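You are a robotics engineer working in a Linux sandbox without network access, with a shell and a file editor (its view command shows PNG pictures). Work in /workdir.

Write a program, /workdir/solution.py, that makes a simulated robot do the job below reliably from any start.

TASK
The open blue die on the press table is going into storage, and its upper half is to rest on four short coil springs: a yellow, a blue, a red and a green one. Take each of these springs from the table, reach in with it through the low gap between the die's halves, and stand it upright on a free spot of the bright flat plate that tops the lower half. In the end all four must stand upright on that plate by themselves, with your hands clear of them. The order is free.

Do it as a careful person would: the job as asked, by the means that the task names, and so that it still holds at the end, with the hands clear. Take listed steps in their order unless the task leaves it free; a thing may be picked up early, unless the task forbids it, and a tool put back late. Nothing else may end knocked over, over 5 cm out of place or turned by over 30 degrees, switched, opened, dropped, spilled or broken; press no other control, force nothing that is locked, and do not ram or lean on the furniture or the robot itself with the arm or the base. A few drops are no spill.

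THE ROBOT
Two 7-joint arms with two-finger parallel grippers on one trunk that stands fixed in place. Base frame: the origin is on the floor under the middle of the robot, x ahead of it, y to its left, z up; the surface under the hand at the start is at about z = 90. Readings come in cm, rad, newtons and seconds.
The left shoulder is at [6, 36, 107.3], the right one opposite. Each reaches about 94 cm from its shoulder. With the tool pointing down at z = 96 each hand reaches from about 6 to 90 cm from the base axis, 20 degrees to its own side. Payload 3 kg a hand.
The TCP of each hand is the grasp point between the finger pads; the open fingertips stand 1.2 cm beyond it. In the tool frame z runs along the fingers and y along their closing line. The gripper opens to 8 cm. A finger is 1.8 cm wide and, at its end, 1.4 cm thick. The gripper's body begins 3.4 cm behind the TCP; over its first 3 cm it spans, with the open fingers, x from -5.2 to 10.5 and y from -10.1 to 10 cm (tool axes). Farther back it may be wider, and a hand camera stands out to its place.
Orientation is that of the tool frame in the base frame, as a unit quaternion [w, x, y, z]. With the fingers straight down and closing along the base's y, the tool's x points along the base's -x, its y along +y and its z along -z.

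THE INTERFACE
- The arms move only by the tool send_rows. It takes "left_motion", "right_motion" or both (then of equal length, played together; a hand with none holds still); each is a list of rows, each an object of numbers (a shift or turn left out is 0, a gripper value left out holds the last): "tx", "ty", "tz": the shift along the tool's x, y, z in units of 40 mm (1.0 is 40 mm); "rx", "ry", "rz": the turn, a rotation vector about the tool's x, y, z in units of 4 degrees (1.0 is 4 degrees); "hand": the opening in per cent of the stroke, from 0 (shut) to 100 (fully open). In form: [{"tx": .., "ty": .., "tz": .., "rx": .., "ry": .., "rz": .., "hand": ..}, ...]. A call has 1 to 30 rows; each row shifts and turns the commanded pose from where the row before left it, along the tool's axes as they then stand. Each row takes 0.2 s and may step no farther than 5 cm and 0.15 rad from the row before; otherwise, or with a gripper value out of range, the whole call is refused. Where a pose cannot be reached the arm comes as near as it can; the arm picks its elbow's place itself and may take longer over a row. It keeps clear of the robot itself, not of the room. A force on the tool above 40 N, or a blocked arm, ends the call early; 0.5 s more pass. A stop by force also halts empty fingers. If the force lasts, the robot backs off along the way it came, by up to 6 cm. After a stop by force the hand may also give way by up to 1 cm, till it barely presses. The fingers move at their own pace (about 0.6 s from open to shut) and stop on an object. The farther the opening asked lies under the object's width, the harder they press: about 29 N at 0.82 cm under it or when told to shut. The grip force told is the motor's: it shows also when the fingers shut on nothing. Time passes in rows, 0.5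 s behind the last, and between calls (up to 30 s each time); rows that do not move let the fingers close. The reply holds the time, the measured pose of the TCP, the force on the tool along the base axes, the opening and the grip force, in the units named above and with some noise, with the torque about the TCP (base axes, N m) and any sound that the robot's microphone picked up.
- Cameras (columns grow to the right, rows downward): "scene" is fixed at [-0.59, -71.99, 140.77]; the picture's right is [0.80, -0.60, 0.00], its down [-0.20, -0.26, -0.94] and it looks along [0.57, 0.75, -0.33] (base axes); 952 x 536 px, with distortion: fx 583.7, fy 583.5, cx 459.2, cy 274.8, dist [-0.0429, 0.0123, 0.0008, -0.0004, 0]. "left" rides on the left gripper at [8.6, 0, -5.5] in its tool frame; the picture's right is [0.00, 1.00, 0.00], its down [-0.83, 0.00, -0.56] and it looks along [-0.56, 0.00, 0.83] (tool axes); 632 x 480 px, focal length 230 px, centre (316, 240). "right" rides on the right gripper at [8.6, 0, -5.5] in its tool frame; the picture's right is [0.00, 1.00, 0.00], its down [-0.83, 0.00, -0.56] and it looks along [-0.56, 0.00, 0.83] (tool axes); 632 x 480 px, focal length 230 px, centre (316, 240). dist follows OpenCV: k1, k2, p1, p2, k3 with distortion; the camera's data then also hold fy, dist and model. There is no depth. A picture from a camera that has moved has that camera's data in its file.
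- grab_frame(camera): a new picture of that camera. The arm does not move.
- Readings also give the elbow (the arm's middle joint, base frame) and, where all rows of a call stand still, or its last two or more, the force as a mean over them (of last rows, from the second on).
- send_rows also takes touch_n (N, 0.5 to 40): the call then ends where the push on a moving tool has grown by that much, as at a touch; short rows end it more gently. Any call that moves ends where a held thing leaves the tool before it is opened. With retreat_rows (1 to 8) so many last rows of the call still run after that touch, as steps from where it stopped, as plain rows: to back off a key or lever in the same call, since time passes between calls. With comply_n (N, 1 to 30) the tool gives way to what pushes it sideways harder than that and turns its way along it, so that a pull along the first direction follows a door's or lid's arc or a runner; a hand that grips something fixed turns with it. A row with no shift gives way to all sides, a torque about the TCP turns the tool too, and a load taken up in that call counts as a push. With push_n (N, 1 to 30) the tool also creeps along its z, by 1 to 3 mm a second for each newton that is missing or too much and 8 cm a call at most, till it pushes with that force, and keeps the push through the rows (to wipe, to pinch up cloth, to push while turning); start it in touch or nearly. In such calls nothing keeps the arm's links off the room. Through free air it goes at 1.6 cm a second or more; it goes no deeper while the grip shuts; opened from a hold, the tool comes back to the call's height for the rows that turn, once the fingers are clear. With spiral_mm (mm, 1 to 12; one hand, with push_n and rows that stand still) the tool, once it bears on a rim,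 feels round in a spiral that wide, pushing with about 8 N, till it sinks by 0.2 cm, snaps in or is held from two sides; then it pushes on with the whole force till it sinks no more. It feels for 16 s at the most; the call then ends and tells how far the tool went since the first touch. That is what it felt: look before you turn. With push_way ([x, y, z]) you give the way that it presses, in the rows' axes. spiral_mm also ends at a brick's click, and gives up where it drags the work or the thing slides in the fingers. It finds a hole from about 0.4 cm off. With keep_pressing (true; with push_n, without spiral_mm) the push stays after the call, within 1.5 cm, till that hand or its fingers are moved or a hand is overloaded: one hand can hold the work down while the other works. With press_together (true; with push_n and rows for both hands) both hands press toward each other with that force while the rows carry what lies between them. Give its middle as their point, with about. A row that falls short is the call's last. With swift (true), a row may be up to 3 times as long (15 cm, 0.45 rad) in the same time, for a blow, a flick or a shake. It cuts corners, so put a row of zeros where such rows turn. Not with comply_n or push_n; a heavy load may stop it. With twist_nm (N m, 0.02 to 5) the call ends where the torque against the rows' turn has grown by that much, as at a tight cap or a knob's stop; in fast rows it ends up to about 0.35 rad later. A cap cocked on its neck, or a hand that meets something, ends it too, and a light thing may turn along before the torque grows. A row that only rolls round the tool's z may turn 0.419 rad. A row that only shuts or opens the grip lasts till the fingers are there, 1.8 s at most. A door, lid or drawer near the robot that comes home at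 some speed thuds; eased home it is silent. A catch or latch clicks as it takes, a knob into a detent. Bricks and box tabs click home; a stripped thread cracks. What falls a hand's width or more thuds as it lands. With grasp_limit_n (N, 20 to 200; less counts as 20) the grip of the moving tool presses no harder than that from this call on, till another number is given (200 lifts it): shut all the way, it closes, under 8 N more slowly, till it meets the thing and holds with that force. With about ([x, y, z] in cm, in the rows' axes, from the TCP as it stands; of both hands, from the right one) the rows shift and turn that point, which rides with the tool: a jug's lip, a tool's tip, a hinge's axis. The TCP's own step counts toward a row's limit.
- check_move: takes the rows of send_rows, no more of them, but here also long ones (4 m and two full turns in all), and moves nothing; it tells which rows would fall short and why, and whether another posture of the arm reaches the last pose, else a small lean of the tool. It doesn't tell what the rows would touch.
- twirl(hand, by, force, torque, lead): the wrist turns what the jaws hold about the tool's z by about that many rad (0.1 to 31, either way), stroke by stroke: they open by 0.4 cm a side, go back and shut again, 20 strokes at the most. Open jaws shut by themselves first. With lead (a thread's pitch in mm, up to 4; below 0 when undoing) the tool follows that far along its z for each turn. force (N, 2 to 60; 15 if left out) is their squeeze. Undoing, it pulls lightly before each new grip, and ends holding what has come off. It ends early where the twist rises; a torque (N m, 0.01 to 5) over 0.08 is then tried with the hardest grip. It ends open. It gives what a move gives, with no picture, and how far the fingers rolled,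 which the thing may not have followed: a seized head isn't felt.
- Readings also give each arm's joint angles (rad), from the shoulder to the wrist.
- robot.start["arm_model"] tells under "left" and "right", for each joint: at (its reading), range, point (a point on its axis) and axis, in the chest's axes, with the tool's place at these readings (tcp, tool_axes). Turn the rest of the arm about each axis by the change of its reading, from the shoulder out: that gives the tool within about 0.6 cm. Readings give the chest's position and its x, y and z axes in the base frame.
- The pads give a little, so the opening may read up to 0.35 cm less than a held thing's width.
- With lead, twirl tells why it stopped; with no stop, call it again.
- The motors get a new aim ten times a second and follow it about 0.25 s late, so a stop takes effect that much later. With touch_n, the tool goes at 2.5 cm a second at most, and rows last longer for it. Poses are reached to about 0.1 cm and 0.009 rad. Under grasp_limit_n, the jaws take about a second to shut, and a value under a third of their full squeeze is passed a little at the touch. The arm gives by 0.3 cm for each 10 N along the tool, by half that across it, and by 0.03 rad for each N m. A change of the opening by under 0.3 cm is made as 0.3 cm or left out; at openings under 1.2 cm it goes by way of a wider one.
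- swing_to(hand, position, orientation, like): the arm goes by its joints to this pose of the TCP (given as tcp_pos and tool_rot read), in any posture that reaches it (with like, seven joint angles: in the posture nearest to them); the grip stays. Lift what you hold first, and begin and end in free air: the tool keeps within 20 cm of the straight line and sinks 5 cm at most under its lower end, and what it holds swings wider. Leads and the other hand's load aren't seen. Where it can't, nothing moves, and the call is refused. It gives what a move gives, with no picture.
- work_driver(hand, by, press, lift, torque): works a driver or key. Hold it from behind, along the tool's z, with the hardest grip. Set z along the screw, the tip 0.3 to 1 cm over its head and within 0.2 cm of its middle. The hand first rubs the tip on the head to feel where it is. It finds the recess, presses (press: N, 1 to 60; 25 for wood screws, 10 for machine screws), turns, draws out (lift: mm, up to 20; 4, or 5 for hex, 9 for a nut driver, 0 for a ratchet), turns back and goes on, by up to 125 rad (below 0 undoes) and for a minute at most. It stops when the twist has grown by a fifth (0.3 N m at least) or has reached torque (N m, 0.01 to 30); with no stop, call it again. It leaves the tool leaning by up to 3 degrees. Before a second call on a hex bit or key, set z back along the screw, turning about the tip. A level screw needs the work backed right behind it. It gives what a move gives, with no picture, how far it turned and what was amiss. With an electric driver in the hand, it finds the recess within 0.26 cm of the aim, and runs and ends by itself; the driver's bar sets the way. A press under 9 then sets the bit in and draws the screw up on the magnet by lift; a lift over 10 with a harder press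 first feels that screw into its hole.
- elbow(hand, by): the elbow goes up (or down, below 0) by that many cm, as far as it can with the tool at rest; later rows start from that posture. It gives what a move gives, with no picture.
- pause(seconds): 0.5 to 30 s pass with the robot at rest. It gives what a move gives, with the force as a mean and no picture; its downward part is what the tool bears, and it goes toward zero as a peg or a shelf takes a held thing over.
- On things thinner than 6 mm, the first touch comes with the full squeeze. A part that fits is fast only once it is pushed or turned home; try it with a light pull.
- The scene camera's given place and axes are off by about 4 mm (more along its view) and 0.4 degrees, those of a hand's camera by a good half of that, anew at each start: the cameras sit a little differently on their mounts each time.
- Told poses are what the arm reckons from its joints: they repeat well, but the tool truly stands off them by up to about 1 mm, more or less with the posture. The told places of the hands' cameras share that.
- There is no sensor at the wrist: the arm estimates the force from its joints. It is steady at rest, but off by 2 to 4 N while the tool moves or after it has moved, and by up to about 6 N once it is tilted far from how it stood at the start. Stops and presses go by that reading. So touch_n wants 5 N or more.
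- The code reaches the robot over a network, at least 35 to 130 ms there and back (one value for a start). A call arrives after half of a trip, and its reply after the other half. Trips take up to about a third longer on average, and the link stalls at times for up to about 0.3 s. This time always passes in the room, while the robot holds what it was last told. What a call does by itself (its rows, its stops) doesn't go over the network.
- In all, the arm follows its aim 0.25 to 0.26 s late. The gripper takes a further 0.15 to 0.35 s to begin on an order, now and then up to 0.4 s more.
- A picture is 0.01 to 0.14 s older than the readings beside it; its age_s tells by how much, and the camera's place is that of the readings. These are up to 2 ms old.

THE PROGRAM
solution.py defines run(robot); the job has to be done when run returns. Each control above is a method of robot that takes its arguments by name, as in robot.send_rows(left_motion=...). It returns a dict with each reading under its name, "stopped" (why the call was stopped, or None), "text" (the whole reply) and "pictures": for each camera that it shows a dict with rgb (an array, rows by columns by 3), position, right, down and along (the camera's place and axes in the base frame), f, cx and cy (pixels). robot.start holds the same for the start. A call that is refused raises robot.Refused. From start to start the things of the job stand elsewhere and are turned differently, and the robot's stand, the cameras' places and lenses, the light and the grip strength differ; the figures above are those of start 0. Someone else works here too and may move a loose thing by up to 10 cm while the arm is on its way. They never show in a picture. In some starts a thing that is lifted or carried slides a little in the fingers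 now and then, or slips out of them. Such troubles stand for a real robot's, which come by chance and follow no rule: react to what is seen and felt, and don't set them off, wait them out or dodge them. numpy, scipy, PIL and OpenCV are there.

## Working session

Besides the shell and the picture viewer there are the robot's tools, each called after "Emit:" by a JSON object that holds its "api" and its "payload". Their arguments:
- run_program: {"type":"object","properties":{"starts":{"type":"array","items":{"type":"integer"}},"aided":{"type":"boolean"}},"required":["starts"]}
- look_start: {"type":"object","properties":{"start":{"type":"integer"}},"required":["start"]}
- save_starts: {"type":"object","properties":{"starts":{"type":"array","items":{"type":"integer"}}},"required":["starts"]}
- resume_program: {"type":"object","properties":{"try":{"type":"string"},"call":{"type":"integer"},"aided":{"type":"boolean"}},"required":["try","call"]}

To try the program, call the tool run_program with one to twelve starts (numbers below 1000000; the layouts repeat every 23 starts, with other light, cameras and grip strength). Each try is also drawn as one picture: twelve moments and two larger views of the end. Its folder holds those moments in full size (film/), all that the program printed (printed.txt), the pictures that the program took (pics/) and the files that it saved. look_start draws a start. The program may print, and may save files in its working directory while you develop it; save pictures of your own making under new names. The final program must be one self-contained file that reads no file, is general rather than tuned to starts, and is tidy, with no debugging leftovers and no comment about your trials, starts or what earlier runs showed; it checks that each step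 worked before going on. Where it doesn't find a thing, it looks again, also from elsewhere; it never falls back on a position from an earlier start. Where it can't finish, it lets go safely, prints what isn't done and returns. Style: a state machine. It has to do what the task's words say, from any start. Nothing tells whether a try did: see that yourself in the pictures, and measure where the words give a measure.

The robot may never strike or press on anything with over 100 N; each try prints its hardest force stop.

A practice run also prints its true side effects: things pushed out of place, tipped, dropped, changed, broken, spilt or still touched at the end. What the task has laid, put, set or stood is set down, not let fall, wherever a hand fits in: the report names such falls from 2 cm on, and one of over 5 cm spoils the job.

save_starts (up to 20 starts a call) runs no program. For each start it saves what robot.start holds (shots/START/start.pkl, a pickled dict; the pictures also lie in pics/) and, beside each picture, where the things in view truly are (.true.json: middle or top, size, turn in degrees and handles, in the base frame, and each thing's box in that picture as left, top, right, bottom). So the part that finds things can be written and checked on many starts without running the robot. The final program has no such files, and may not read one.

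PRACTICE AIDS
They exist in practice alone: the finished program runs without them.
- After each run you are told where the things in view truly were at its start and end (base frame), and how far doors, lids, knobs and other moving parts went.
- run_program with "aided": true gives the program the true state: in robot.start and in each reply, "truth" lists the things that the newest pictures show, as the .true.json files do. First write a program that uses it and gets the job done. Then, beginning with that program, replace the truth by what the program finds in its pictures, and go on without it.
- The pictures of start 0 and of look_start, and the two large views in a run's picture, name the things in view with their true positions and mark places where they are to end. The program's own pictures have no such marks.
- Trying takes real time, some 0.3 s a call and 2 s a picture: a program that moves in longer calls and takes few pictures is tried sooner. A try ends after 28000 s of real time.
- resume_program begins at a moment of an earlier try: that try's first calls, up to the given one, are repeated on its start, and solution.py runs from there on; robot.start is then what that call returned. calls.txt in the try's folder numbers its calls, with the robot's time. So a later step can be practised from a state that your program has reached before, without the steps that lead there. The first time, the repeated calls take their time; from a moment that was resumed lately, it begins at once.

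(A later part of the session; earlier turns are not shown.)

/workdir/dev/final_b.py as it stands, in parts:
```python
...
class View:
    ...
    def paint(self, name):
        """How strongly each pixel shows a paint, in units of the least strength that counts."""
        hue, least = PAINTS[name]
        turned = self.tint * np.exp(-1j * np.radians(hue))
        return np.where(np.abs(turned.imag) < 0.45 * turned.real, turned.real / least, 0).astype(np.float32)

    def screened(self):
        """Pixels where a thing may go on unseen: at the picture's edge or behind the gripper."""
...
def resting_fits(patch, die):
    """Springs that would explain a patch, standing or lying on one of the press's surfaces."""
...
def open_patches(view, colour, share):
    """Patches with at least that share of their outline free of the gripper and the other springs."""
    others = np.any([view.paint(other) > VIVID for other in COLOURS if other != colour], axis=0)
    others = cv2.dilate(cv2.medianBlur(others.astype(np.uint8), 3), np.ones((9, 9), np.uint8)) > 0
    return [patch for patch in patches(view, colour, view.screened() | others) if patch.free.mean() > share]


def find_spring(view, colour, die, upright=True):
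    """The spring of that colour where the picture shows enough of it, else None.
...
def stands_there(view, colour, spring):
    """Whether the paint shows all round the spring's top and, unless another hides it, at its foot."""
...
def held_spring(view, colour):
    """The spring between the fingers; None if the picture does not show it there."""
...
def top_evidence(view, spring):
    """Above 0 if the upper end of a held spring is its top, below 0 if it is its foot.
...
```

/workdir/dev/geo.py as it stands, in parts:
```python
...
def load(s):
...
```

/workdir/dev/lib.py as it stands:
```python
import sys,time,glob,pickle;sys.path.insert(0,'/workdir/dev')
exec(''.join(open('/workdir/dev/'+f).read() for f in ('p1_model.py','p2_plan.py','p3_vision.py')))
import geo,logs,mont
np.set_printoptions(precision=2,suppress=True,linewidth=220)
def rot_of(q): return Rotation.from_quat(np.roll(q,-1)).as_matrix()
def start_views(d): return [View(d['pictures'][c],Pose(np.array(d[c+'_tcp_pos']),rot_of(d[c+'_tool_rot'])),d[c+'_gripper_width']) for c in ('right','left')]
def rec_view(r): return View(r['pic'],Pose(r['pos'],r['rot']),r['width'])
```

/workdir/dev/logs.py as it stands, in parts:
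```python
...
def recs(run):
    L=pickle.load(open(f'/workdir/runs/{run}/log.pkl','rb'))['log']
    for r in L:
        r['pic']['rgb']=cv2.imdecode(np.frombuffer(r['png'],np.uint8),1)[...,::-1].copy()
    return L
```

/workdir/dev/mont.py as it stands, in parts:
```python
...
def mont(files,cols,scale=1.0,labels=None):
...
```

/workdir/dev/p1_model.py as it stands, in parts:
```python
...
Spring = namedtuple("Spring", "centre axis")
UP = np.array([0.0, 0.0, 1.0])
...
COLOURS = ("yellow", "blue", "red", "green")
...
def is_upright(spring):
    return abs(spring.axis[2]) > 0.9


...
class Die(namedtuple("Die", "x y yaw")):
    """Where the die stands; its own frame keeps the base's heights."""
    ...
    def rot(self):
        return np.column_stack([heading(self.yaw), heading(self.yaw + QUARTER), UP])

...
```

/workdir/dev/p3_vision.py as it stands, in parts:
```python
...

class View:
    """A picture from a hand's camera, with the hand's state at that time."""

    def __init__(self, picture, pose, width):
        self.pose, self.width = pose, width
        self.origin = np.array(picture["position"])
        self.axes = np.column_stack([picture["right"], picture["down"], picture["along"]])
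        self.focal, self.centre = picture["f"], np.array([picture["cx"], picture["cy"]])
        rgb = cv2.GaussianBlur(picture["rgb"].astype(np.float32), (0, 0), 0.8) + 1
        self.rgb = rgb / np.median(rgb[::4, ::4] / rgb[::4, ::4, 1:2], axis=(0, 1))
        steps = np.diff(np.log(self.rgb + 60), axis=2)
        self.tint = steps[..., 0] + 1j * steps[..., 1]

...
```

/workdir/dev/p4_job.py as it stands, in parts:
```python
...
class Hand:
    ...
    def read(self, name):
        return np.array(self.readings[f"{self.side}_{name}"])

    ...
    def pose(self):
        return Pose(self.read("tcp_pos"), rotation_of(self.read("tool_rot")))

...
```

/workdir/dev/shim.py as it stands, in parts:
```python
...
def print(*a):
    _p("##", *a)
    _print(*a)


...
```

```bash
cd /workdir; cat > /tmp/a2.py <<'E'
exec(open('/workdir/dev/lib.py').read())
L={r['n']:r for r in logs.recs('034_start151')}
die=Die(83,3,0)
ims=[]
for n in sorted(L):
    r=L[n]
    if n>=103 and n<135 and r['state']=='approach':
        v=rec_view(r); im=r['pic']['rgb'][...,::-1].copy()
        m=v.screened(); im[m]=im[m]//2
        ims.append(im)
        print(n,[(p.area,round(p.free.mean(),2),[(round(e,2),s.centre) for e,s in resting_fits(p,die)][:4]) for p in open_patches(v,'red',0)])
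cv2.imwrite('/tmp/a1.png',mont.mont(ims[:1]+ims[3:5],3))
E
python3 /tmp/a2.py; sed -n 191,230p runs/034_start151/trace.txt | cut -c1-170
```

```text
103 [(23847, np.float64(0.46), [])]
109 [(16596, np.float64(0.5), [])]
115 [(6669, np.float64(0.58), [(np.float64(1.44), array([ 57.66, -13.85,  93.2 ])), (np.float64(1.56), array([55.29, -6.91, 91.85])), (np.float64(1.55), array([55.84, -9.55, 91.85])), (np.float64(1.56), array([55.14, -6.64, 91.85]))])]
126 [(2916, np.float64(1.0), [(np.float64(0.35), array([56.96,  4.32, 93.2 ])), (np.float64(0.17), array([56.74,  4.29, 91.85])), (np.float64(0.17), array([56.86,  4.28, 91.85])), (np.float64(0.17), array([56.78,  4.3 , 91.85]))])]
   119 swing_to  l t=248.0 [ 28.54  -4.44 139.86] yaw 45 pitch 5.8 q [-0.29 -0.37  1.54  1.63 -1.07  2.   -0.77] w 7.97 F [ 1.8 -2.6  0.1]   
   120 swing_to  l t=252.0 [ 25.03  57.86 135.2 ] yaw 90 pitch 89.7 q [ 0.15 -0.88 -0.45  1.95 -0.38  1.99 -0.31] w 7.97 F [-0.8 -0.3 -1.6]   
== approach red missing [] {}
   121 swing_to  r t=256.2 [ 28.54   4.39 139.81] yaw -45 pitch 5.6 q [-0.31 -0.27  1.63  1.62 -1.15  2.08 -0.73] w 6.03 F [ 0.  -3.3  0.5]   
   122 swing_to  r t=258.8 [ 35.09   3.91 121.92] yaw 0 pitch 30.0 q [-0.67  0.82  2.26  2.33 -1.61  1.76 -1.29] w 6.03 F [-0.6 -2.1 -0.5]   
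   123 swing_to  r t=260.6 [ 55.71   4.44 109.  ] yaw 1 pitch 45.2 q [-0.56  0.91  1.68  2.06 -1.74  1.34 -1.5 ] w 6.03 F [-0.6 -2.   0. ]   
   124 send_rows r t=261.6 [ 55.69   4.44 109.02] yaw 1 pitch 45.2 q [-0.57  0.91  1.68  2.06 -1.74  1.34 -1.5 ] w 8.00 F [-0.8 -1.8 -0.1]   
   125 send_rows r t=263.0 [ 55.74   4.48 101.51] yaw 1 pitch 44.6 q [-0.51  0.95  1.54  2.11 -1.86  1.29 -1.39] w 8.00 F [-1.6  0.   0.8]   
   126 look right | [ 75.   10.1 114.2] t0 | [ 74.8  -4.  114.2] t0 | [ 78.4   3.  114.2] t0 | [56.7  4.3 91.8] t90
   127 send_rows r t=267.5 [55.84  4.24 93.08] yaw 0 pitch 45.2 q [-0.44  1.02  1.38  2.13 -2.    1.24 -1.28] w 8.00 F [-1.5  0.3 -0.7]   
== take red missing [] {'red': '[56.78  4.3  91.85][-0.01  1.    0.  ]'}
   128 send_rows r t=268.7 [55.83  4.25 93.07] yaw 1 pitch 45.2 q [-0.43  1.02  1.38  2.12 -2.    1.24 -1.28] w 6.39 F [-1.4  0.2 -0.9]   
   129 send_rows r t=269.7 [55.87  4.29 96.02] yaw 1 pitch 45.3 q [-0.47  0.99  1.44  2.12 -1.95  1.26 -1.32] w 6.39 F [-0.4 -1.2 -1.9]   
== carry red missing [] {}
== put_down red missing [] {}
   130 send_rows r t=272.6 [ 42.91   2.93 101.62] yaw 0 pitch 44.6 q [-0.63  0.87  1.76  2.41 -1.75  1.4  -1.19] w 6.38 F [-0.6 -1.5 -2.6]   
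   131 send_rows r t=276.4 [42.95  3.01 93.9 ] yaw 0 pitch 45.0 q [-0.51  0.88  1.54  2.42 -1.88  1.35 -1.06] w 6.38 F [-1.4 -2.1 -0.5]   
   132 send_rows r t=278.4 [42.91  3.01 93.41] yaw -0 pitch 45.0 q [-0.5   0.89  1.53  2.42 -1.89  1.36 -1.05] w 6.38 F [-1.5 -1.7  0.5] stopped in row 7 (right hand): TO
   133 send_rows r t=279.7 [42.91  3.01 93.41] yaw -0 pitch 44.9 q [-0.5   0.89  1.53  2.42 -1.89  1.36 -1.05] w 7.97 F [-1.4 -1.8  0.5]   
   134 send_rows r t=282.1 [ 43.07   2.89 109.96] yaw -0 pitch 44.9 q [-0.71  0.87  1.95  2.34 -1.61  1.47 -1.32] w 7.97 F [-1.1 -1.4 -0.5]   
== choose red missing [] {'yellow': '[ 74.97  10.   114.2 ]', 'blue': '[ 78.47   3.   114.2 ]', 'red': '[43.87  2.98 91.85][-0.  1.  0.]', 'green': '[ 74.97  -4.   114.2 
== approach red missing [] {}
   135 swing_to  r t=285.6 [ 43.91   3.   108.46] yaw -90 pitch 60.1 q [-0.14  1.09  1.71  1.6  -1.11  2.2  -3.2 ] w 7.97 F [ 1.   2.3 -0.9]   
   136 send_rows r t=286.8 [ 43.89   2.99 108.47] yaw -90 pitch 60.1 q [-0.14  1.09  1.71  1.6  -1.11  2.2  -3.2 ] w 5.98 F [ 0.6  1.  -0.6]   
   137 send_rows r t=288.3 [ 43.78   3.01 100.91] yaw -90 pitch 60.0 q [-0.16  1.18  1.63  1.72 -1.18  2.1  -3.15] w 5.98 F [1.3 1.  0. ]   
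   138 look right | [ 75.   10.1 114.2] t0 | [ 74.8  -4.  114.2] t0 | [ 78.4   3.  114.2] t0 | [43.8  3.  91.8] t90
   139 send_rows r t=292.7 [43.93  2.76 92.46] yaw -91 pitch 60.2 q [-0.17  1.25  1.52  1.79 -1.25  1.98 -3.1 ] w 5.98 F [0.5 1.2 0.8]   
== take red missing [] {'red': '[43.85  2.8  91.85][0.03 1.   0.  ]'}
   140 send_rows r t=294.1 [43.92  2.75 92.48] yaw -91 pitch 60.2 q [-0.17  1.25  1.52  1.79 -1.25  1.98 -3.1 ] w 3.58 F [-0.1  1.1  1. ]   
   141 send_rows r t=295.2 [43.88  2.85 95.5 ] yaw -92 pitch 59.6 q [-0.17  1.23  1.56  1.76 -1.22  2.03 -3.1 ] w 3.58 F [ 1.  -0.4 -2.2]   
== carry red missing [] {}
   142 send_rows r t=297.1 [46.37  2.84 96.22] yaw -51 pitch 73.1 q [-0.4   1.23  1.64  2.01 -1.41  1.73 -2.67] w 0.00 F [-0.8 -0.4  0.7] stopped in row 7 (right hand): t
## Trouble: the right hand did not arrive, stopped in row 7 (right hand): the held thing left the tool.
== recover red missing [] {}
   143 send_rows r t=298.5 [46.39  2.84 96.23] yaw -50 pitch 73.1 q [-0.4   1.23  1.64  2.01 -1.41  1.73 -2.67] w 5.95 F [ 0.  -0.6  0.4]   
   144 send_rows r t=300.6 [ 46.51   2.8  109.15] yaw -51 pitch 73.2 q [-0.38  1.11  1.83  1.86 -1.26  1.89 -2.75] w 5.95 F [ 0.  -1.  -0.3]   
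== choose red missing ['red'] {'yellow': '[ 74.97  10.   114.2 ]', 'blue': '[ 78.47   3.   114.2 ]', 'red': '[46.6   2.99 95.68][0.29 0.88 0.37]', 'green': '[ 74.97  -4. 
== search red missing ['red'] {}
   145 swing_to  r t=303.4 [ 37.23   2.98 120.02] yaw 0 pitch 30.0 q [-0.67  0.89  2.21  2.37 -1.69  1.76 -1.31] w 5.95 F [-0.1 -1.6 -1.3]   
   146 look right | [ 75.   10.1 114.2] t0 | [ 74.8  -4.  114.2] t0 | [ 78.4   3.  114.2] t0 | [50.1  1.2 91.8] t90
```

View /tmp/a1.png

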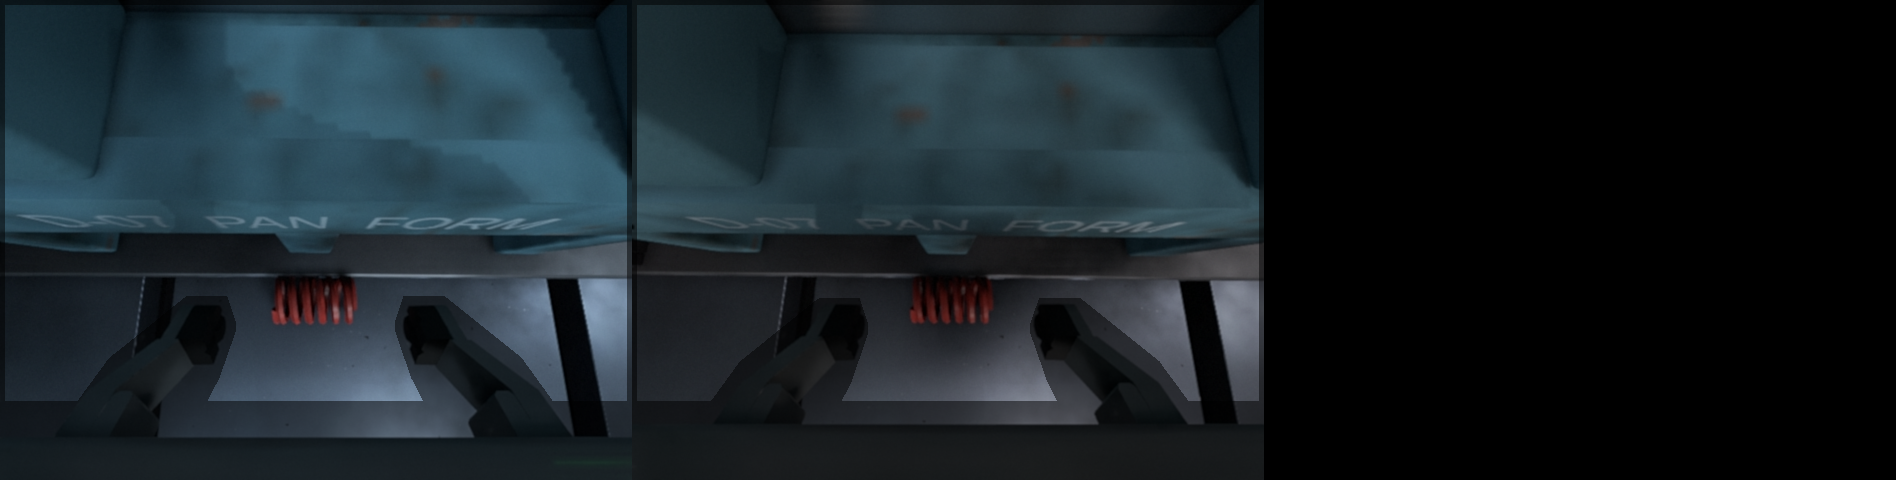

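```bash
cd /workdir; ls runs/*/log.pkl | wc -l; ls runs/034_start151/pics | head -5; ls shots | tr '\n' ' '; cat > /tmp/wb.py <<'E'
exec(open('/workdir/dev/lib.py').read())
import os
def white(rgb):
    rgb=cv2.GaussianBlur(rgb.astype(np.float32),(0,0),0.8)+1
    m=np.median(rgb[::4,::4]/rgb[::4,::4,1:2],axis=(0,1)); return np.log([1/m[0],m[2]])
from collections import defaultdict
D=defaultdict(list)
for run in sorted(glob.glob('/workdir/runs/034*')):
    L=logs.recs(os.path.basename(run))
    w0={}
    for s in('left','right'):
        f=sorted(glob.glob(run+'/pics/000*%s*.png'%s))
        w0[s]=white(cv2.imread(f[0])[...,::-1]) if f else None
    print(run[-3:],w0)
    for r in L:
        if w0[r['side']] is not None: D[r['state']].append(white(r['pic']['rgb'])-w0[r['side']])
for k,v in D.items(): v=np.array(v); print(k,len(v),np.percentile(v,[0,10,50,90,100],axis=0).T)
E
python3 /tmp/wb.py
```

```text
130
000_left.json
000_left.png
000_right.json
000_right.png
000_scene.json
0 1 10 11 12 13 14 15 16 17 18 19 2 20 21 22 23 24 25 26 27 28 29 3 30 31 32 33 34 35 36 37 38 39 4 5 6 7 8 9 114 {'left': array([0.16, 0.08], dtype=float32), 'right': array([0.16, 0.07], dtype=float32)}
116 {'left': array([0.17, 0.13], dtype=float32), 'right': array([0.15, 0.11], dtype=float32)}
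117 {'left': array([0.16, 0.13], dtype=float32), 'right': array([0.19, 0.15], dtype=float32)}
121 {'left': array([0.17, 0.13], dtype=float32), 'right': array([0.19, 0.11], dtype=float32)}
122 {'left': array([0.18, 0.13], dtype=float32), 'right': array([0.17, 0.1 ], dtype=float32)}
125 {'left': array([0.14, 0.13], dtype=float32), 'right': array([0.1 , 0.08], dtype=float32)}
133 {'left': array([0.17, 0.13], dtype=float32), 'right': array([0.18, 0.12], dtype=float32)}
137 {'left': array([0.15, 0.09], dtype=float32), 'right': array([0.16, 0.12], dtype=float32)}
141 {'left': array([0.13, 0.11], dtype=float32), 'right': array([0.17, 0.11], dtype=float32)}
143 {'left': array([0.15, 0.09], dtype=float32), 'right': array([0.13, 0.08], dtype=float32)}
151 {'left': array([0.18, 0.13], dtype=float32), 'right': array([0.03, 0.02], dtype=float32)}
153 {'left': array([0.17, 0.13], dtype=float32), 'right': array([0.16, 0.12], dtype=float32)}
approach 85 [[-0.02 -0.    0.03  0.11  0.22]
 [-0.02  0.    0.02  0.05  0.09]]
take 68 [[-0.01  0.01  0.02  0.05  0.06]
 [-0.    0.01  0.02  0.06  0.07]]
carry 71 [[0.03 0.05 0.07 0.11 0.16]
 [0.   0.01 0.03 0.05 0.08]]
enter 46 [[-0.06 -0.06 -0.05 -0.04 -0.04]
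 [-0.04 -0.02 -0.    0.03  0.04]]
place 46 [[-0.04 -0.04 -0.03 -0.02 -0.02]
 [-0.02 -0.    0.01  0.04  0.05]]
search 60 [[-0.04 -0.02 -0.01  0.    0.  ]
 [-0.03 -0.02  0.01  0.04  0.06]]
```

```bash
cd /workdir; cat > /tmp/wb2.py <<'E'
exec(open('/workdir/dev/lib.py').read())
import os
def white(rgb,th):
    rgb=cv2.GaussianBlur(rgb.astype(np.float32),(0,0),0.8)+1
    r=(rgb[::4,::4]/rgb[::4,::4,1:2]).reshape(-1,3)
    m=np.median(r[r[:,0]>th],axis=0); return np.log([1/m[0],m[2]])
from collections import defaultdict
D=defaultdict(list)
for run in sorted(glob.glob('/workdir/runs/034*')):
    L=logs.recs(os.path.basename(run))
    for r in L:
        for th in (0,0.62,0.68,0.72): D[r['state'],th].append(white(r['pic']['rgb'],th))
for k,v in sorted(D.items()): v=np.array(v); print(k,len(v),*np.percentile(v,[0,10,50,90,100],axis=0).T)
E
python3 /tmp/wb2.py; ls dev; cat runs/034_start151/pics/000_right.json | head -c 600
```

```text
('approach', 0) 85 [0.04 0.12 0.19 0.25 0.4 ] [0.05 0.1  0.13 0.16 0.17]
('approach', 0.62) 85 [0.03 0.12 0.18 0.2  0.23] [0.05 0.09 0.13 0.15 0.16]
('approach', 0.68) 85 [0.02 0.1  0.16 0.19 0.22] [0.05 0.09 0.12 0.14 0.16]
('approach', 0.72) 85 [0.02 0.1  0.16 0.19 0.21] [0.05 0.09 0.12 0.14 0.16]
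('carry', 0) 71 [0.07 0.15 0.24 0.28 0.35] [0.09 0.11 0.14 0.16 0.17]
('carry', 0.62) 71 [0.06 0.13 0.19 0.21 0.23] [0.09 0.1  0.13 0.14 0.16]
('carry', 0.68) 71 [0.05 0.1  0.17 0.2  0.22] [0.08 0.09 0.12 0.14 0.15]
('carry', 0.72) 71 [0.04 0.1  0.17 0.19 0.21] [0.08 0.08 0.12 0.14 0.15]
('enter', 0) 46 [-0.02  0.07  0.12  0.13  0.15] [0.06 0.08 0.11 0.12 0.13]
('enter', 0.62) 46 [-0.02  0.07  0.11  0.12  0.15] [0.06 0.08 0.11 0.12 0.12]
('enter', 0.68) 46 [-0.02  0.07  0.1   0.12  0.14] [0.06 0.07 0.11 0.12 0.12]
('enter', 0.72) 46 [-0.02  0.06  0.1   0.12  0.14] [0.06 0.07 0.11 0.12 0.12]
('place', 0) 46 [0.   0.09 0.14 0.15 0.17] [0.08 0.09 0.13 0.14 0.14]
('place', 0.62) 46 [0.   0.09 0.12 0.14 0.16] [0.08 0.09 0.12 0.13 0.14]
('place', 0.68) 46 [-0.    0.08  0.12  0.14  0.15] [0.07 0.08 0.12 0.13 0.13]
('place', 0.72) 46 [-0.    0.08  0.12  0.13  0.15] [0.07 0.08 0.12 0.13 0.13]
('search', 0) 60 [0.03 0.09 0.14 0.18 0.19] [0.08 0.09 0.12 0.13 0.15]
('search', 0.62) 60 [0.03 0.09 0.14 0.17 0.18] [0.08 0.09 0.11 0.13 0.14]
('search', 0.68) 60 [0.03 0.08 0.13 0.17 0.18] [0.07 0.09 0.11 0.12 0.14]
('search', 0.72) 60 [0.02 0.08 0.13 0.16 0.17] [0.07 0.08 0.11 0.12 0.14]
('take', 0) 68 [0.04 0.12 0.19 0.23 0.25] [0.09 0.1  0.13 0.16 0.16]
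('take', 0.62) 68 [0.04 0.11 0.18 0.21 0.22] [0.08 0.1  0.13 0.15 0.16]
('take', 0.68) 68 [0.03 0.11 0.17 0.2  0.22] [0.08 0.09 0.13 0.15 0.16]
('take', 0.72) 68 [0.03 0.11 0.17 0.19 0.21] [0.08 0.09 0.13 0.15 0.15]
a.png
b.png
build.sh
ends.py
exp.py
exp2.py
exp_common.py
final_a.py
final_b.py
geo.py
kin.py
lib.py
logs.py
m_right.png
m_scene.png
mont.py
p1_model.py
p2_old.py
p2_plan.py
p2_v2.py
p2_v3.py
p3_aided.py
p3_v2.py
p3_vision.py
p4_job.py
p4_v2.py
p4_v3.py
shim.py
shim_fault.py
shim_flip.py
summ.py
tr.sh
v.sh
{"position": [24.6, -5.75, 148.98], "right": [0.0017, 1.0, 0.0015], "down": [0.8271, -0.0023, 0.562], "along": [0.562, 0.0002, -0.8271], "f": 229.6, "cx": 316.0, "cy": 240.0, "age_s": 0.116}
```

View /workdir/runs/034_start151/pics/000_right.png

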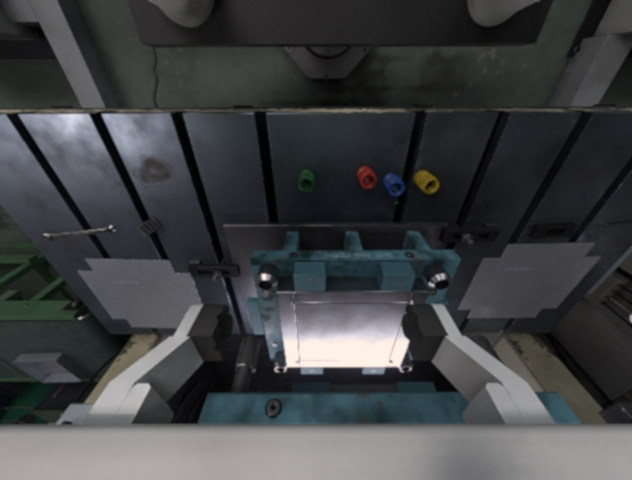

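```bash
cd /workdir; cp dev/p3_vision.py dev/p3_v3.py; cp dev/p4_job.py dev/p4_v4.py
python3 - <<'E'
p='/workdir/dev/p3_vision.py'
s=open(p).read()
s=s.replace('''        self.rgb = rgb / np.median(rgb[::4, ::4] / rgb[::4, ::4, 1:2], axis=(0, 1))
''','''        self.rgb = rgb / white_of(rgb)
''')
s=s.replace('''class View:
''','''def white_of(rgb):
    """The colour of bare things in a picture; the die's paint, which may fill most of it, is left out."""
    ratios = (rgb[::4, ::4] / rgb[::4, ::4, 1:2]).reshape(-1, 3)
    return np.median(ratios[ratios[:, 0] >= min(0.66, np.percentile(ratios[:, 0], 80))], axis=0)


class View:
''')
open(p,'w').write(s)
E
cat > /tmp/reg.py <<'E'
exec(open('/workdir/dev/lib.py').read())
import os
new_white=white_of
old_white=lambda rgb: np.median(rgb[::4, ::4] / rgb[::4, ::4, 1:2], axis=(0, 1))
out=[]
runs=sorted(glob.glob('/workdir/runs/*/log.pkl'))
part=int(sys.argv[1])
for f in runs[part::2]:
    run=f.split('/')[-2]
    if run<'012': continue
    d=pickle.load(open(f,'rb'))
    if not d.get('truth'): continue
    dt=[t for t in d['truth'] if 'die' in t['name'] and 'spring' not in t['name']]
    try: L=logs.recs(run)
    except Exception as e: continue
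    print(run,len(L),[ (t['name'],t.get('centre')) for t in dt][:2],flush=True) if len(out)==0 else None
    out.append(run)
print(out)
E
python3 /tmp/reg.py 0;python3 /tmp/reg.py 1; python3 -c "
import pickle
d=pickle.load(open('/workdir/runs/034_start151/log.pkl','rb'))
for t in d['truth']: print({k:v for k,v in t.items() if k!='box'})" | cut -c1-250
```

```text
012_start0 32 [('die nest', None), ('die lifter pad', [83.0, 3.0, 110.4])]
['012_start0', '012_start107', '012_start12', '012_start15', '012_start2', '012_start4', '013_start0', '013_start107', '013_start12', '013_start15', '013_start2', '013_start4', '015_start1', '015_start118', '015_start120', '016_start1', '016_start118', '016_start120', '019_start141', '034_start114', '034_start117', '034_start122', '034_start133', '034_start141', '034_start151']
012_start103 29 [('die nest', None)]
['012_start103', '012_start111', '012_start13', '012_start17', '012_start3', '012_start8', '013_start103', '013_start111', '013_start13', '013_start17', '013_start3', '013_start8', '015_start115', '015_start119', '015_start5', '016_start115', '016_start119', '016_start5', '019_start143', '034_start116', '034_start121', '034_start125', '034_start137', '034_start143', '034_start153']
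{'name': 'short die spring', 'centre': [45.0, 22.0, 93.2], 'size': [3.9, 3.9, 6.4], 'yaw': 135.0, 'tilt': 0, 'foot_top_z': [90.0, 96.4]}
{'name': 'die nest', 'top': [83.0, 3.0, 111.0], 'size': [39.2, 37.7], 'yaw': -90.0}
{'name': 'short die spring', 'centre': [44.6, -8.1, 93.2], 'size': [3.9, 3.9, 6.4], 'yaw': -27.0, 'tilt': 0, 'foot_top_z': [90.0, 96.4]}
{'name': 'short die spring', 'centre': [45.6, 13.9, 93.2], 'size': [3.9, 3.9, 6.4], 'yaw': -152.0, 'tilt': 0, 'foot_top_z': [90.0, 96.4]}
{'name': 'short die spring', 'centre': [43.7, 6.7, 93.2], 'size': [3.9, 3.9, 6.4], 'yaw': -166.0, 'tilt': 0, 'foot_top_z': [90.0, 96.4]}
```

```bash
cd /workdir; cat > /tmp/reg.py <<'E'
exec(open('/workdir/dev/lib.py').read())
import os
new_white=white_of
old_white=lambda rgb: np.median(rgb[::4, ::4] / rgb[::4, ::4, 1:2], axis=(0, 1))
out=[]
runs=sorted(glob.glob('/workdir/runs/*/log.pkl'))
runs=[f for f in runs if f.split('/')[-2][:3] in('013','016','019','034')]
part=int(sys.argv[1])
for f in runs[part::2]:
    run=f.split('/')[-2]
    d=pickle.load(open(f,'rb'))
    if not d.get('truth'): continue
    t=[t for t in d['truth'] if t['name']=='die nest'][0]
    die=Die(t['top'][0],t['top'][1],0.0)
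    for r in logs.recs(run):
        T=[(np.array(t['centre']),t['tilt']) for t in r['truth'] if t['name']=='short die spring']
        res={}
        for nm,w in(('old',old_white),('new',new_white)):
            white_of=w; v=rec_view(r); x={}
            if r['state'] in('approach','search'):
                for c in COLOURS:
                    s=find_spring(v,c,die)
                    if s: 
                        k=min(T,key=lambda t:np.linalg.norm(t[0]-s.centre)); x[c]=(np.linalg.norm(k[0]-s.centre),is_upright(s)==(k[1]<30 or k[1]>150))
            elif r['state'] in('take','carry','enter'):
                s=held_spring(v,r['colour'])
                if s: x['held']=(top_evidence(v,s),v.pose.rot.T@(s.centre-v.pose.pos))
            elif r['state']=='place':
                for p,tilt in T:
                    if p[2]>113 and tilt<5: x[tuple(p)]=[c for c in COLOURS if stands_there(v,c,Spring(p,UP))]
            res[nm]=x
        out.append((run,r['n'],r['state'],r['colour'],res))
pickle.dump(out,open('/tmp/reg%d.pkl'%part,'wb'))
E
(OMP_NUM_THREADS=1 python3 /tmp/reg.py 0 & OMP_NUM_THREADS=1 python3 /tmp/reg.py 1; wait)
cat > /tmp/reg2.py <<'E'
import pickle,numpy as np
O=sum([pickle.load(open('/tmp/reg%d.pkl'%p,'rb')) for p in(0,1)],[])
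for nm in('old','new'):
    e=[v for o in O if o[2] in('approach','search') for v in o[4][nm].values()]
    t=[o[4][nm].get(o[3]) for o in O if o[2]=='approach']
    print(nm,len(e),'err',np.percentile([a for a,b in e],[50,90,99,100]).round(2),'wrong pose',sum(not b for a,b in e),'target',len(t),sum(x is None for x in t),np.percentile([x[0] for x in t if x],[50,90,99,100]).round(2))
    h=[o[4][nm].get('held') for o in O if o[2] in('take','carry','enter')]
    print('  held',len(h),sum(x is None for x in h),np.percentile([x[0] for x in h if x],[0,1,3,10,50]).round(1))
    s=[len(v) for o in O if o[2]=='place' for v in o[4][nm].values()]
    print('  stands',np.bincount(s))
d=[(o[4]['new']['held'][0]-o[4]['old']['held'][0],np.linalg.norm(o[4]['new']['held'][1]-o[4]['old']['held'][1])) for o in O if 'held' in o[4]['new'] and 'held' in o[4]['old']]
print(np.percentile(d,[0,5,50,95,100],axis=0).T.round(2))
for o in O:
    if o[2] in('approach','search') and set(o[4]['old'])!=set(o[4]['new']): print(o[:4],{k:{c:round(v[0],1) for c,v in x.items()} for k,x in o[4].items()})
E
python3 /tmp/reg2.py | cut -c1-220
```

```text
old 568 err [0.32 1.15 2.32 3.42] wrong pose 10 target 217 3 [0.16 0.36 1.84 3.42]
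  held 486 0 [-32.1 -12.   -2.7   2.7  16.9]
  stands [  0 260  44]
new 570 err [0.32 1.15 2.41 3.43] wrong pose 12 target 217 0 [0.16 0.37 3.41 3.43]
  held 486 0 [-34.5 -11.4  -1.9   4.2  17. ]
  stands [  0 260  44]
[[-2.4  -0.54  0.02  2.71 13.95]
 [ 0.    0.    0.    0.03  0.17]]
('013_start107', 69, 'search', 'blue') {'old': {'red': np.float64(1.4)}, 'new': {'red': np.float64(1.4), 'green': np.float64(0.2)}}
('013_start12', 33, 'search', 'yellow') {'old': {'yellow': np.float64(0.2), 'blue': np.float64(0.7), 'green': np.float64(0.3)}, 'new': {'yellow': np.float64(0.1), 'green': np.float64(0.3)}}
('013_start12', 125, 'search', 'yellow') {'old': {'blue': np.float64(0.8), 'red': np.float64(0.6), 'green': np.float64(0.6)}, 'new': {'red': np.float64(0.7), 'green': np.float64(0.6)}}
('013_start12', 142, 'search', 'yellow') {'old': {'green': np.float64(1.2)}, 'new': {'red': np.float64(0.2), 'green': np.float64(1.2)}}
('016_start120', 59, 'search', 'green') {'old': {'yellow': np.float64(0.4), 'blue': np.float64(0.1), 'red': np.float64(0.6), 'green': np.float64(0.2)}, 'new': {'yellow': np.float64(0.4), 'blue': np.float64(0.1), 'green':
('034_start122', 114, 'approach', 'blue') {'old': {'yellow': np.float64(0.4), 'blue': np.float64(0.4), 'red': np.float64(0.4), 'green': np.float64(0.6)}, 'new': {'yellow': np.float64(0.4), 'blue': np.float64(0.4), 'red':
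('034_start141', 101, 'search', 'green') {'old': {'yellow': np.float64(1.3), 'blue': np.float64(0.6), 'red': np.float64(1.7), 'green': np.float64(0.1)}, 'new': {'yellow': np.float64(1.3), 'red': np.float64(1.7), 'green':
('034_start151', 103, 'approach', 'red') {'old': {}, 'new': {'red': np.float64(3.4)}}
('034_start151', 109, 'approach', 'red') {'old': {}, 'new': {'red': np.float64(3.4)}}
('034_start151', 115, 'approach', 'red') {'old': {}, 'new': {'red': np.float64(3.4)}}
('013_start103', 110, 'search', 'green') {'old': {'yellow': np.float64(0.5), 'blue': np.float64(2.3), 'green': np.float64(0.3)}, 'new': {'yellow': np.float64(0.5), 'blue': np.float64(2.3), 'red': np.float64(0.3), 'green'
('034_start125', 95, 'search', 'yellow') {'old': {'green': np.float64(0.8)}, 'new': {'blue': np.float64(1.3), 'green': np.float64(0.8)}}
```

```bash
cd /workdir; cat > /tmp/a2.py <<'E'
exec(open('/workdir/dev/lib.py').read())
L={r['n']:r for r in logs.recs('034_start151')}
die=Die(83,3,0)
ims=[]
for n in (103,109,126):
    r=L[n]
    v=rec_view(r); im=r['pic']['rgb'][...,::-1].copy()
    print(n,white_of(cv2.GaussianBlur(r['pic']['rgb'].astype(np.float32),(0,0),.8)+1),[(p.area,round(p.free.mean(),2),[(round(e,2),s.centre,s.axis) for e,s in resting_fits(p,die)][:8]) for p in open_patches(v,'red',0)])
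    st=np.clip(v.paint('red')*60,0,255).astype(np.uint8)
    ims+= [im[240:380,220:420],cv2.cvtColor(st,cv2.COLOR_GRAY2BGR)[240:380,220:420]]
cv2.imwrite('/tmp/a1.png',mont.mont(ims,2,3))
O=sum([pickle.load(open('/tmp/reg%d.pkl'%p,'rb')) for p in(0,1)],[])
for o in O:
    if o[2] in('approach','search'):
        for c,(e,ok) in o[4]['new'].items():
            if not ok: print(o[:4],c,round(e,1))
E
python3 /tmp/a2.py | sed 's/np.float64//g; s/array//g'
```

```text
103 [0.81 1.   1.17] [(2939, (1.0), [((0.35), ([56.81,  4.22, 93.2 ]), ([0., 0., 1.])), ((0.17), ([56.55,  4.36, 91.85]), ([ 0., -1.,  0.])), ((0.17), ([56.47,  4.36, 91.85]), ([-0.,  1.,  0.])), ((0.17), ([56.54,  4.36, 91.85]), ([-0.,  1.,  0.])), ((0.28), ([56.97,  4.32, 95.2 ]), ([0., 0., 1.])), ((0.3), ([57.05,  4.28, 93.85]), ([ 0., -1.,  0.])), ((0.3), ([56.94,  4.45, 93.85]), ([-0.,  1.,  0.])), ((0.31), ([56.71,  4.18, 93.85]), ([-0.28,  0.96,  0.  ]))])]
109 [0.8  1.   1.17] [(3005, (1.0), [((0.35), ([56.8 ,  4.39, 93.2 ]), ([0., 0., 1.])), ((0.34), ([56.62,  4.34, 91.85]), ([ 0.74, -0.67,  0.  ])), ((0.16), ([56.58,  4.35, 91.85]), ([-0.05,  1.  ,  0.  ])), ((0.16), ([56.57,  4.35, 91.85]), ([-0.05,  1.  ,  0.  ])), ((0.28), ([56.95,  4.37, 95.2 ]), ([0., 0., 1.])), ((0.29), ([56.92,  4.24, 93.85]), ([ 0.05, -1.  ,  0.  ])), ((0.29), ([56.93,  4.43, 93.85]), ([-0.05,  1.  ,  0.  ])), ((0.29), ([56.89,  4.24, 93.85]), ([-0.05,  1.  ,  0.  ]))])]
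126 [0.89 1.   1.11] [(2839, (1.0), [((0.34), ([56.96,  4.33, 93.2 ]), ([0., 0., 1.])), ((0.18), ([56.77,  4.4 , 91.85]), ([ 0.01, -1.  ,  0.  ])), ((0.18), ([56.76,  4.3 , 91.85]), ([-0.01,  1.  ,  0.  ])), ((0.18), ([56.76,  4.3 , 91.85]), ([-0.01,  1.  ,  0.  ])), ((0.27), ([57.11,  4.39, 95.2 ]), ([0., 0., 1.])), ((0.39), ([57.17,  4.19, 93.85]), ([ 0.9 , -0.43,  0.  ])), ((0.31), ([57.2 ,  4.58, 93.85]), ([-0.01,  1.  ,  0.  ])), ((0.31), ([57.15,  4.32, 93.85]), ([-0.01,  1.  ,  0.  ]))])]
('016_start120', 83, 'approach', 'blue') blue 1.9
('016_start120', 156, 'approach', 'yellow') green 1.8
('034_start122', 160, 'approach', 'green') green 2.0
('034_start151', 103, 'approach', 'red') red 3.4
('034_start151', 109, 'approach', 'red') red 3.4
('034_start151', 115, 'approach', 'red') red 3.4
('034_start151', 126, 'approach', 'red') red 3.4
('013_start17', 49, 'approach', 'red') yellow 2.4
('019_start143', 72, 'approach', 'green') green 1.7
('034_start121', 70, 'approach', 'yellow') blue 2.0
('034_start125', 97, 'search', 'yellow') green 2.1
('034_start125', 101, 'search', 'yellow') green 2.2
```

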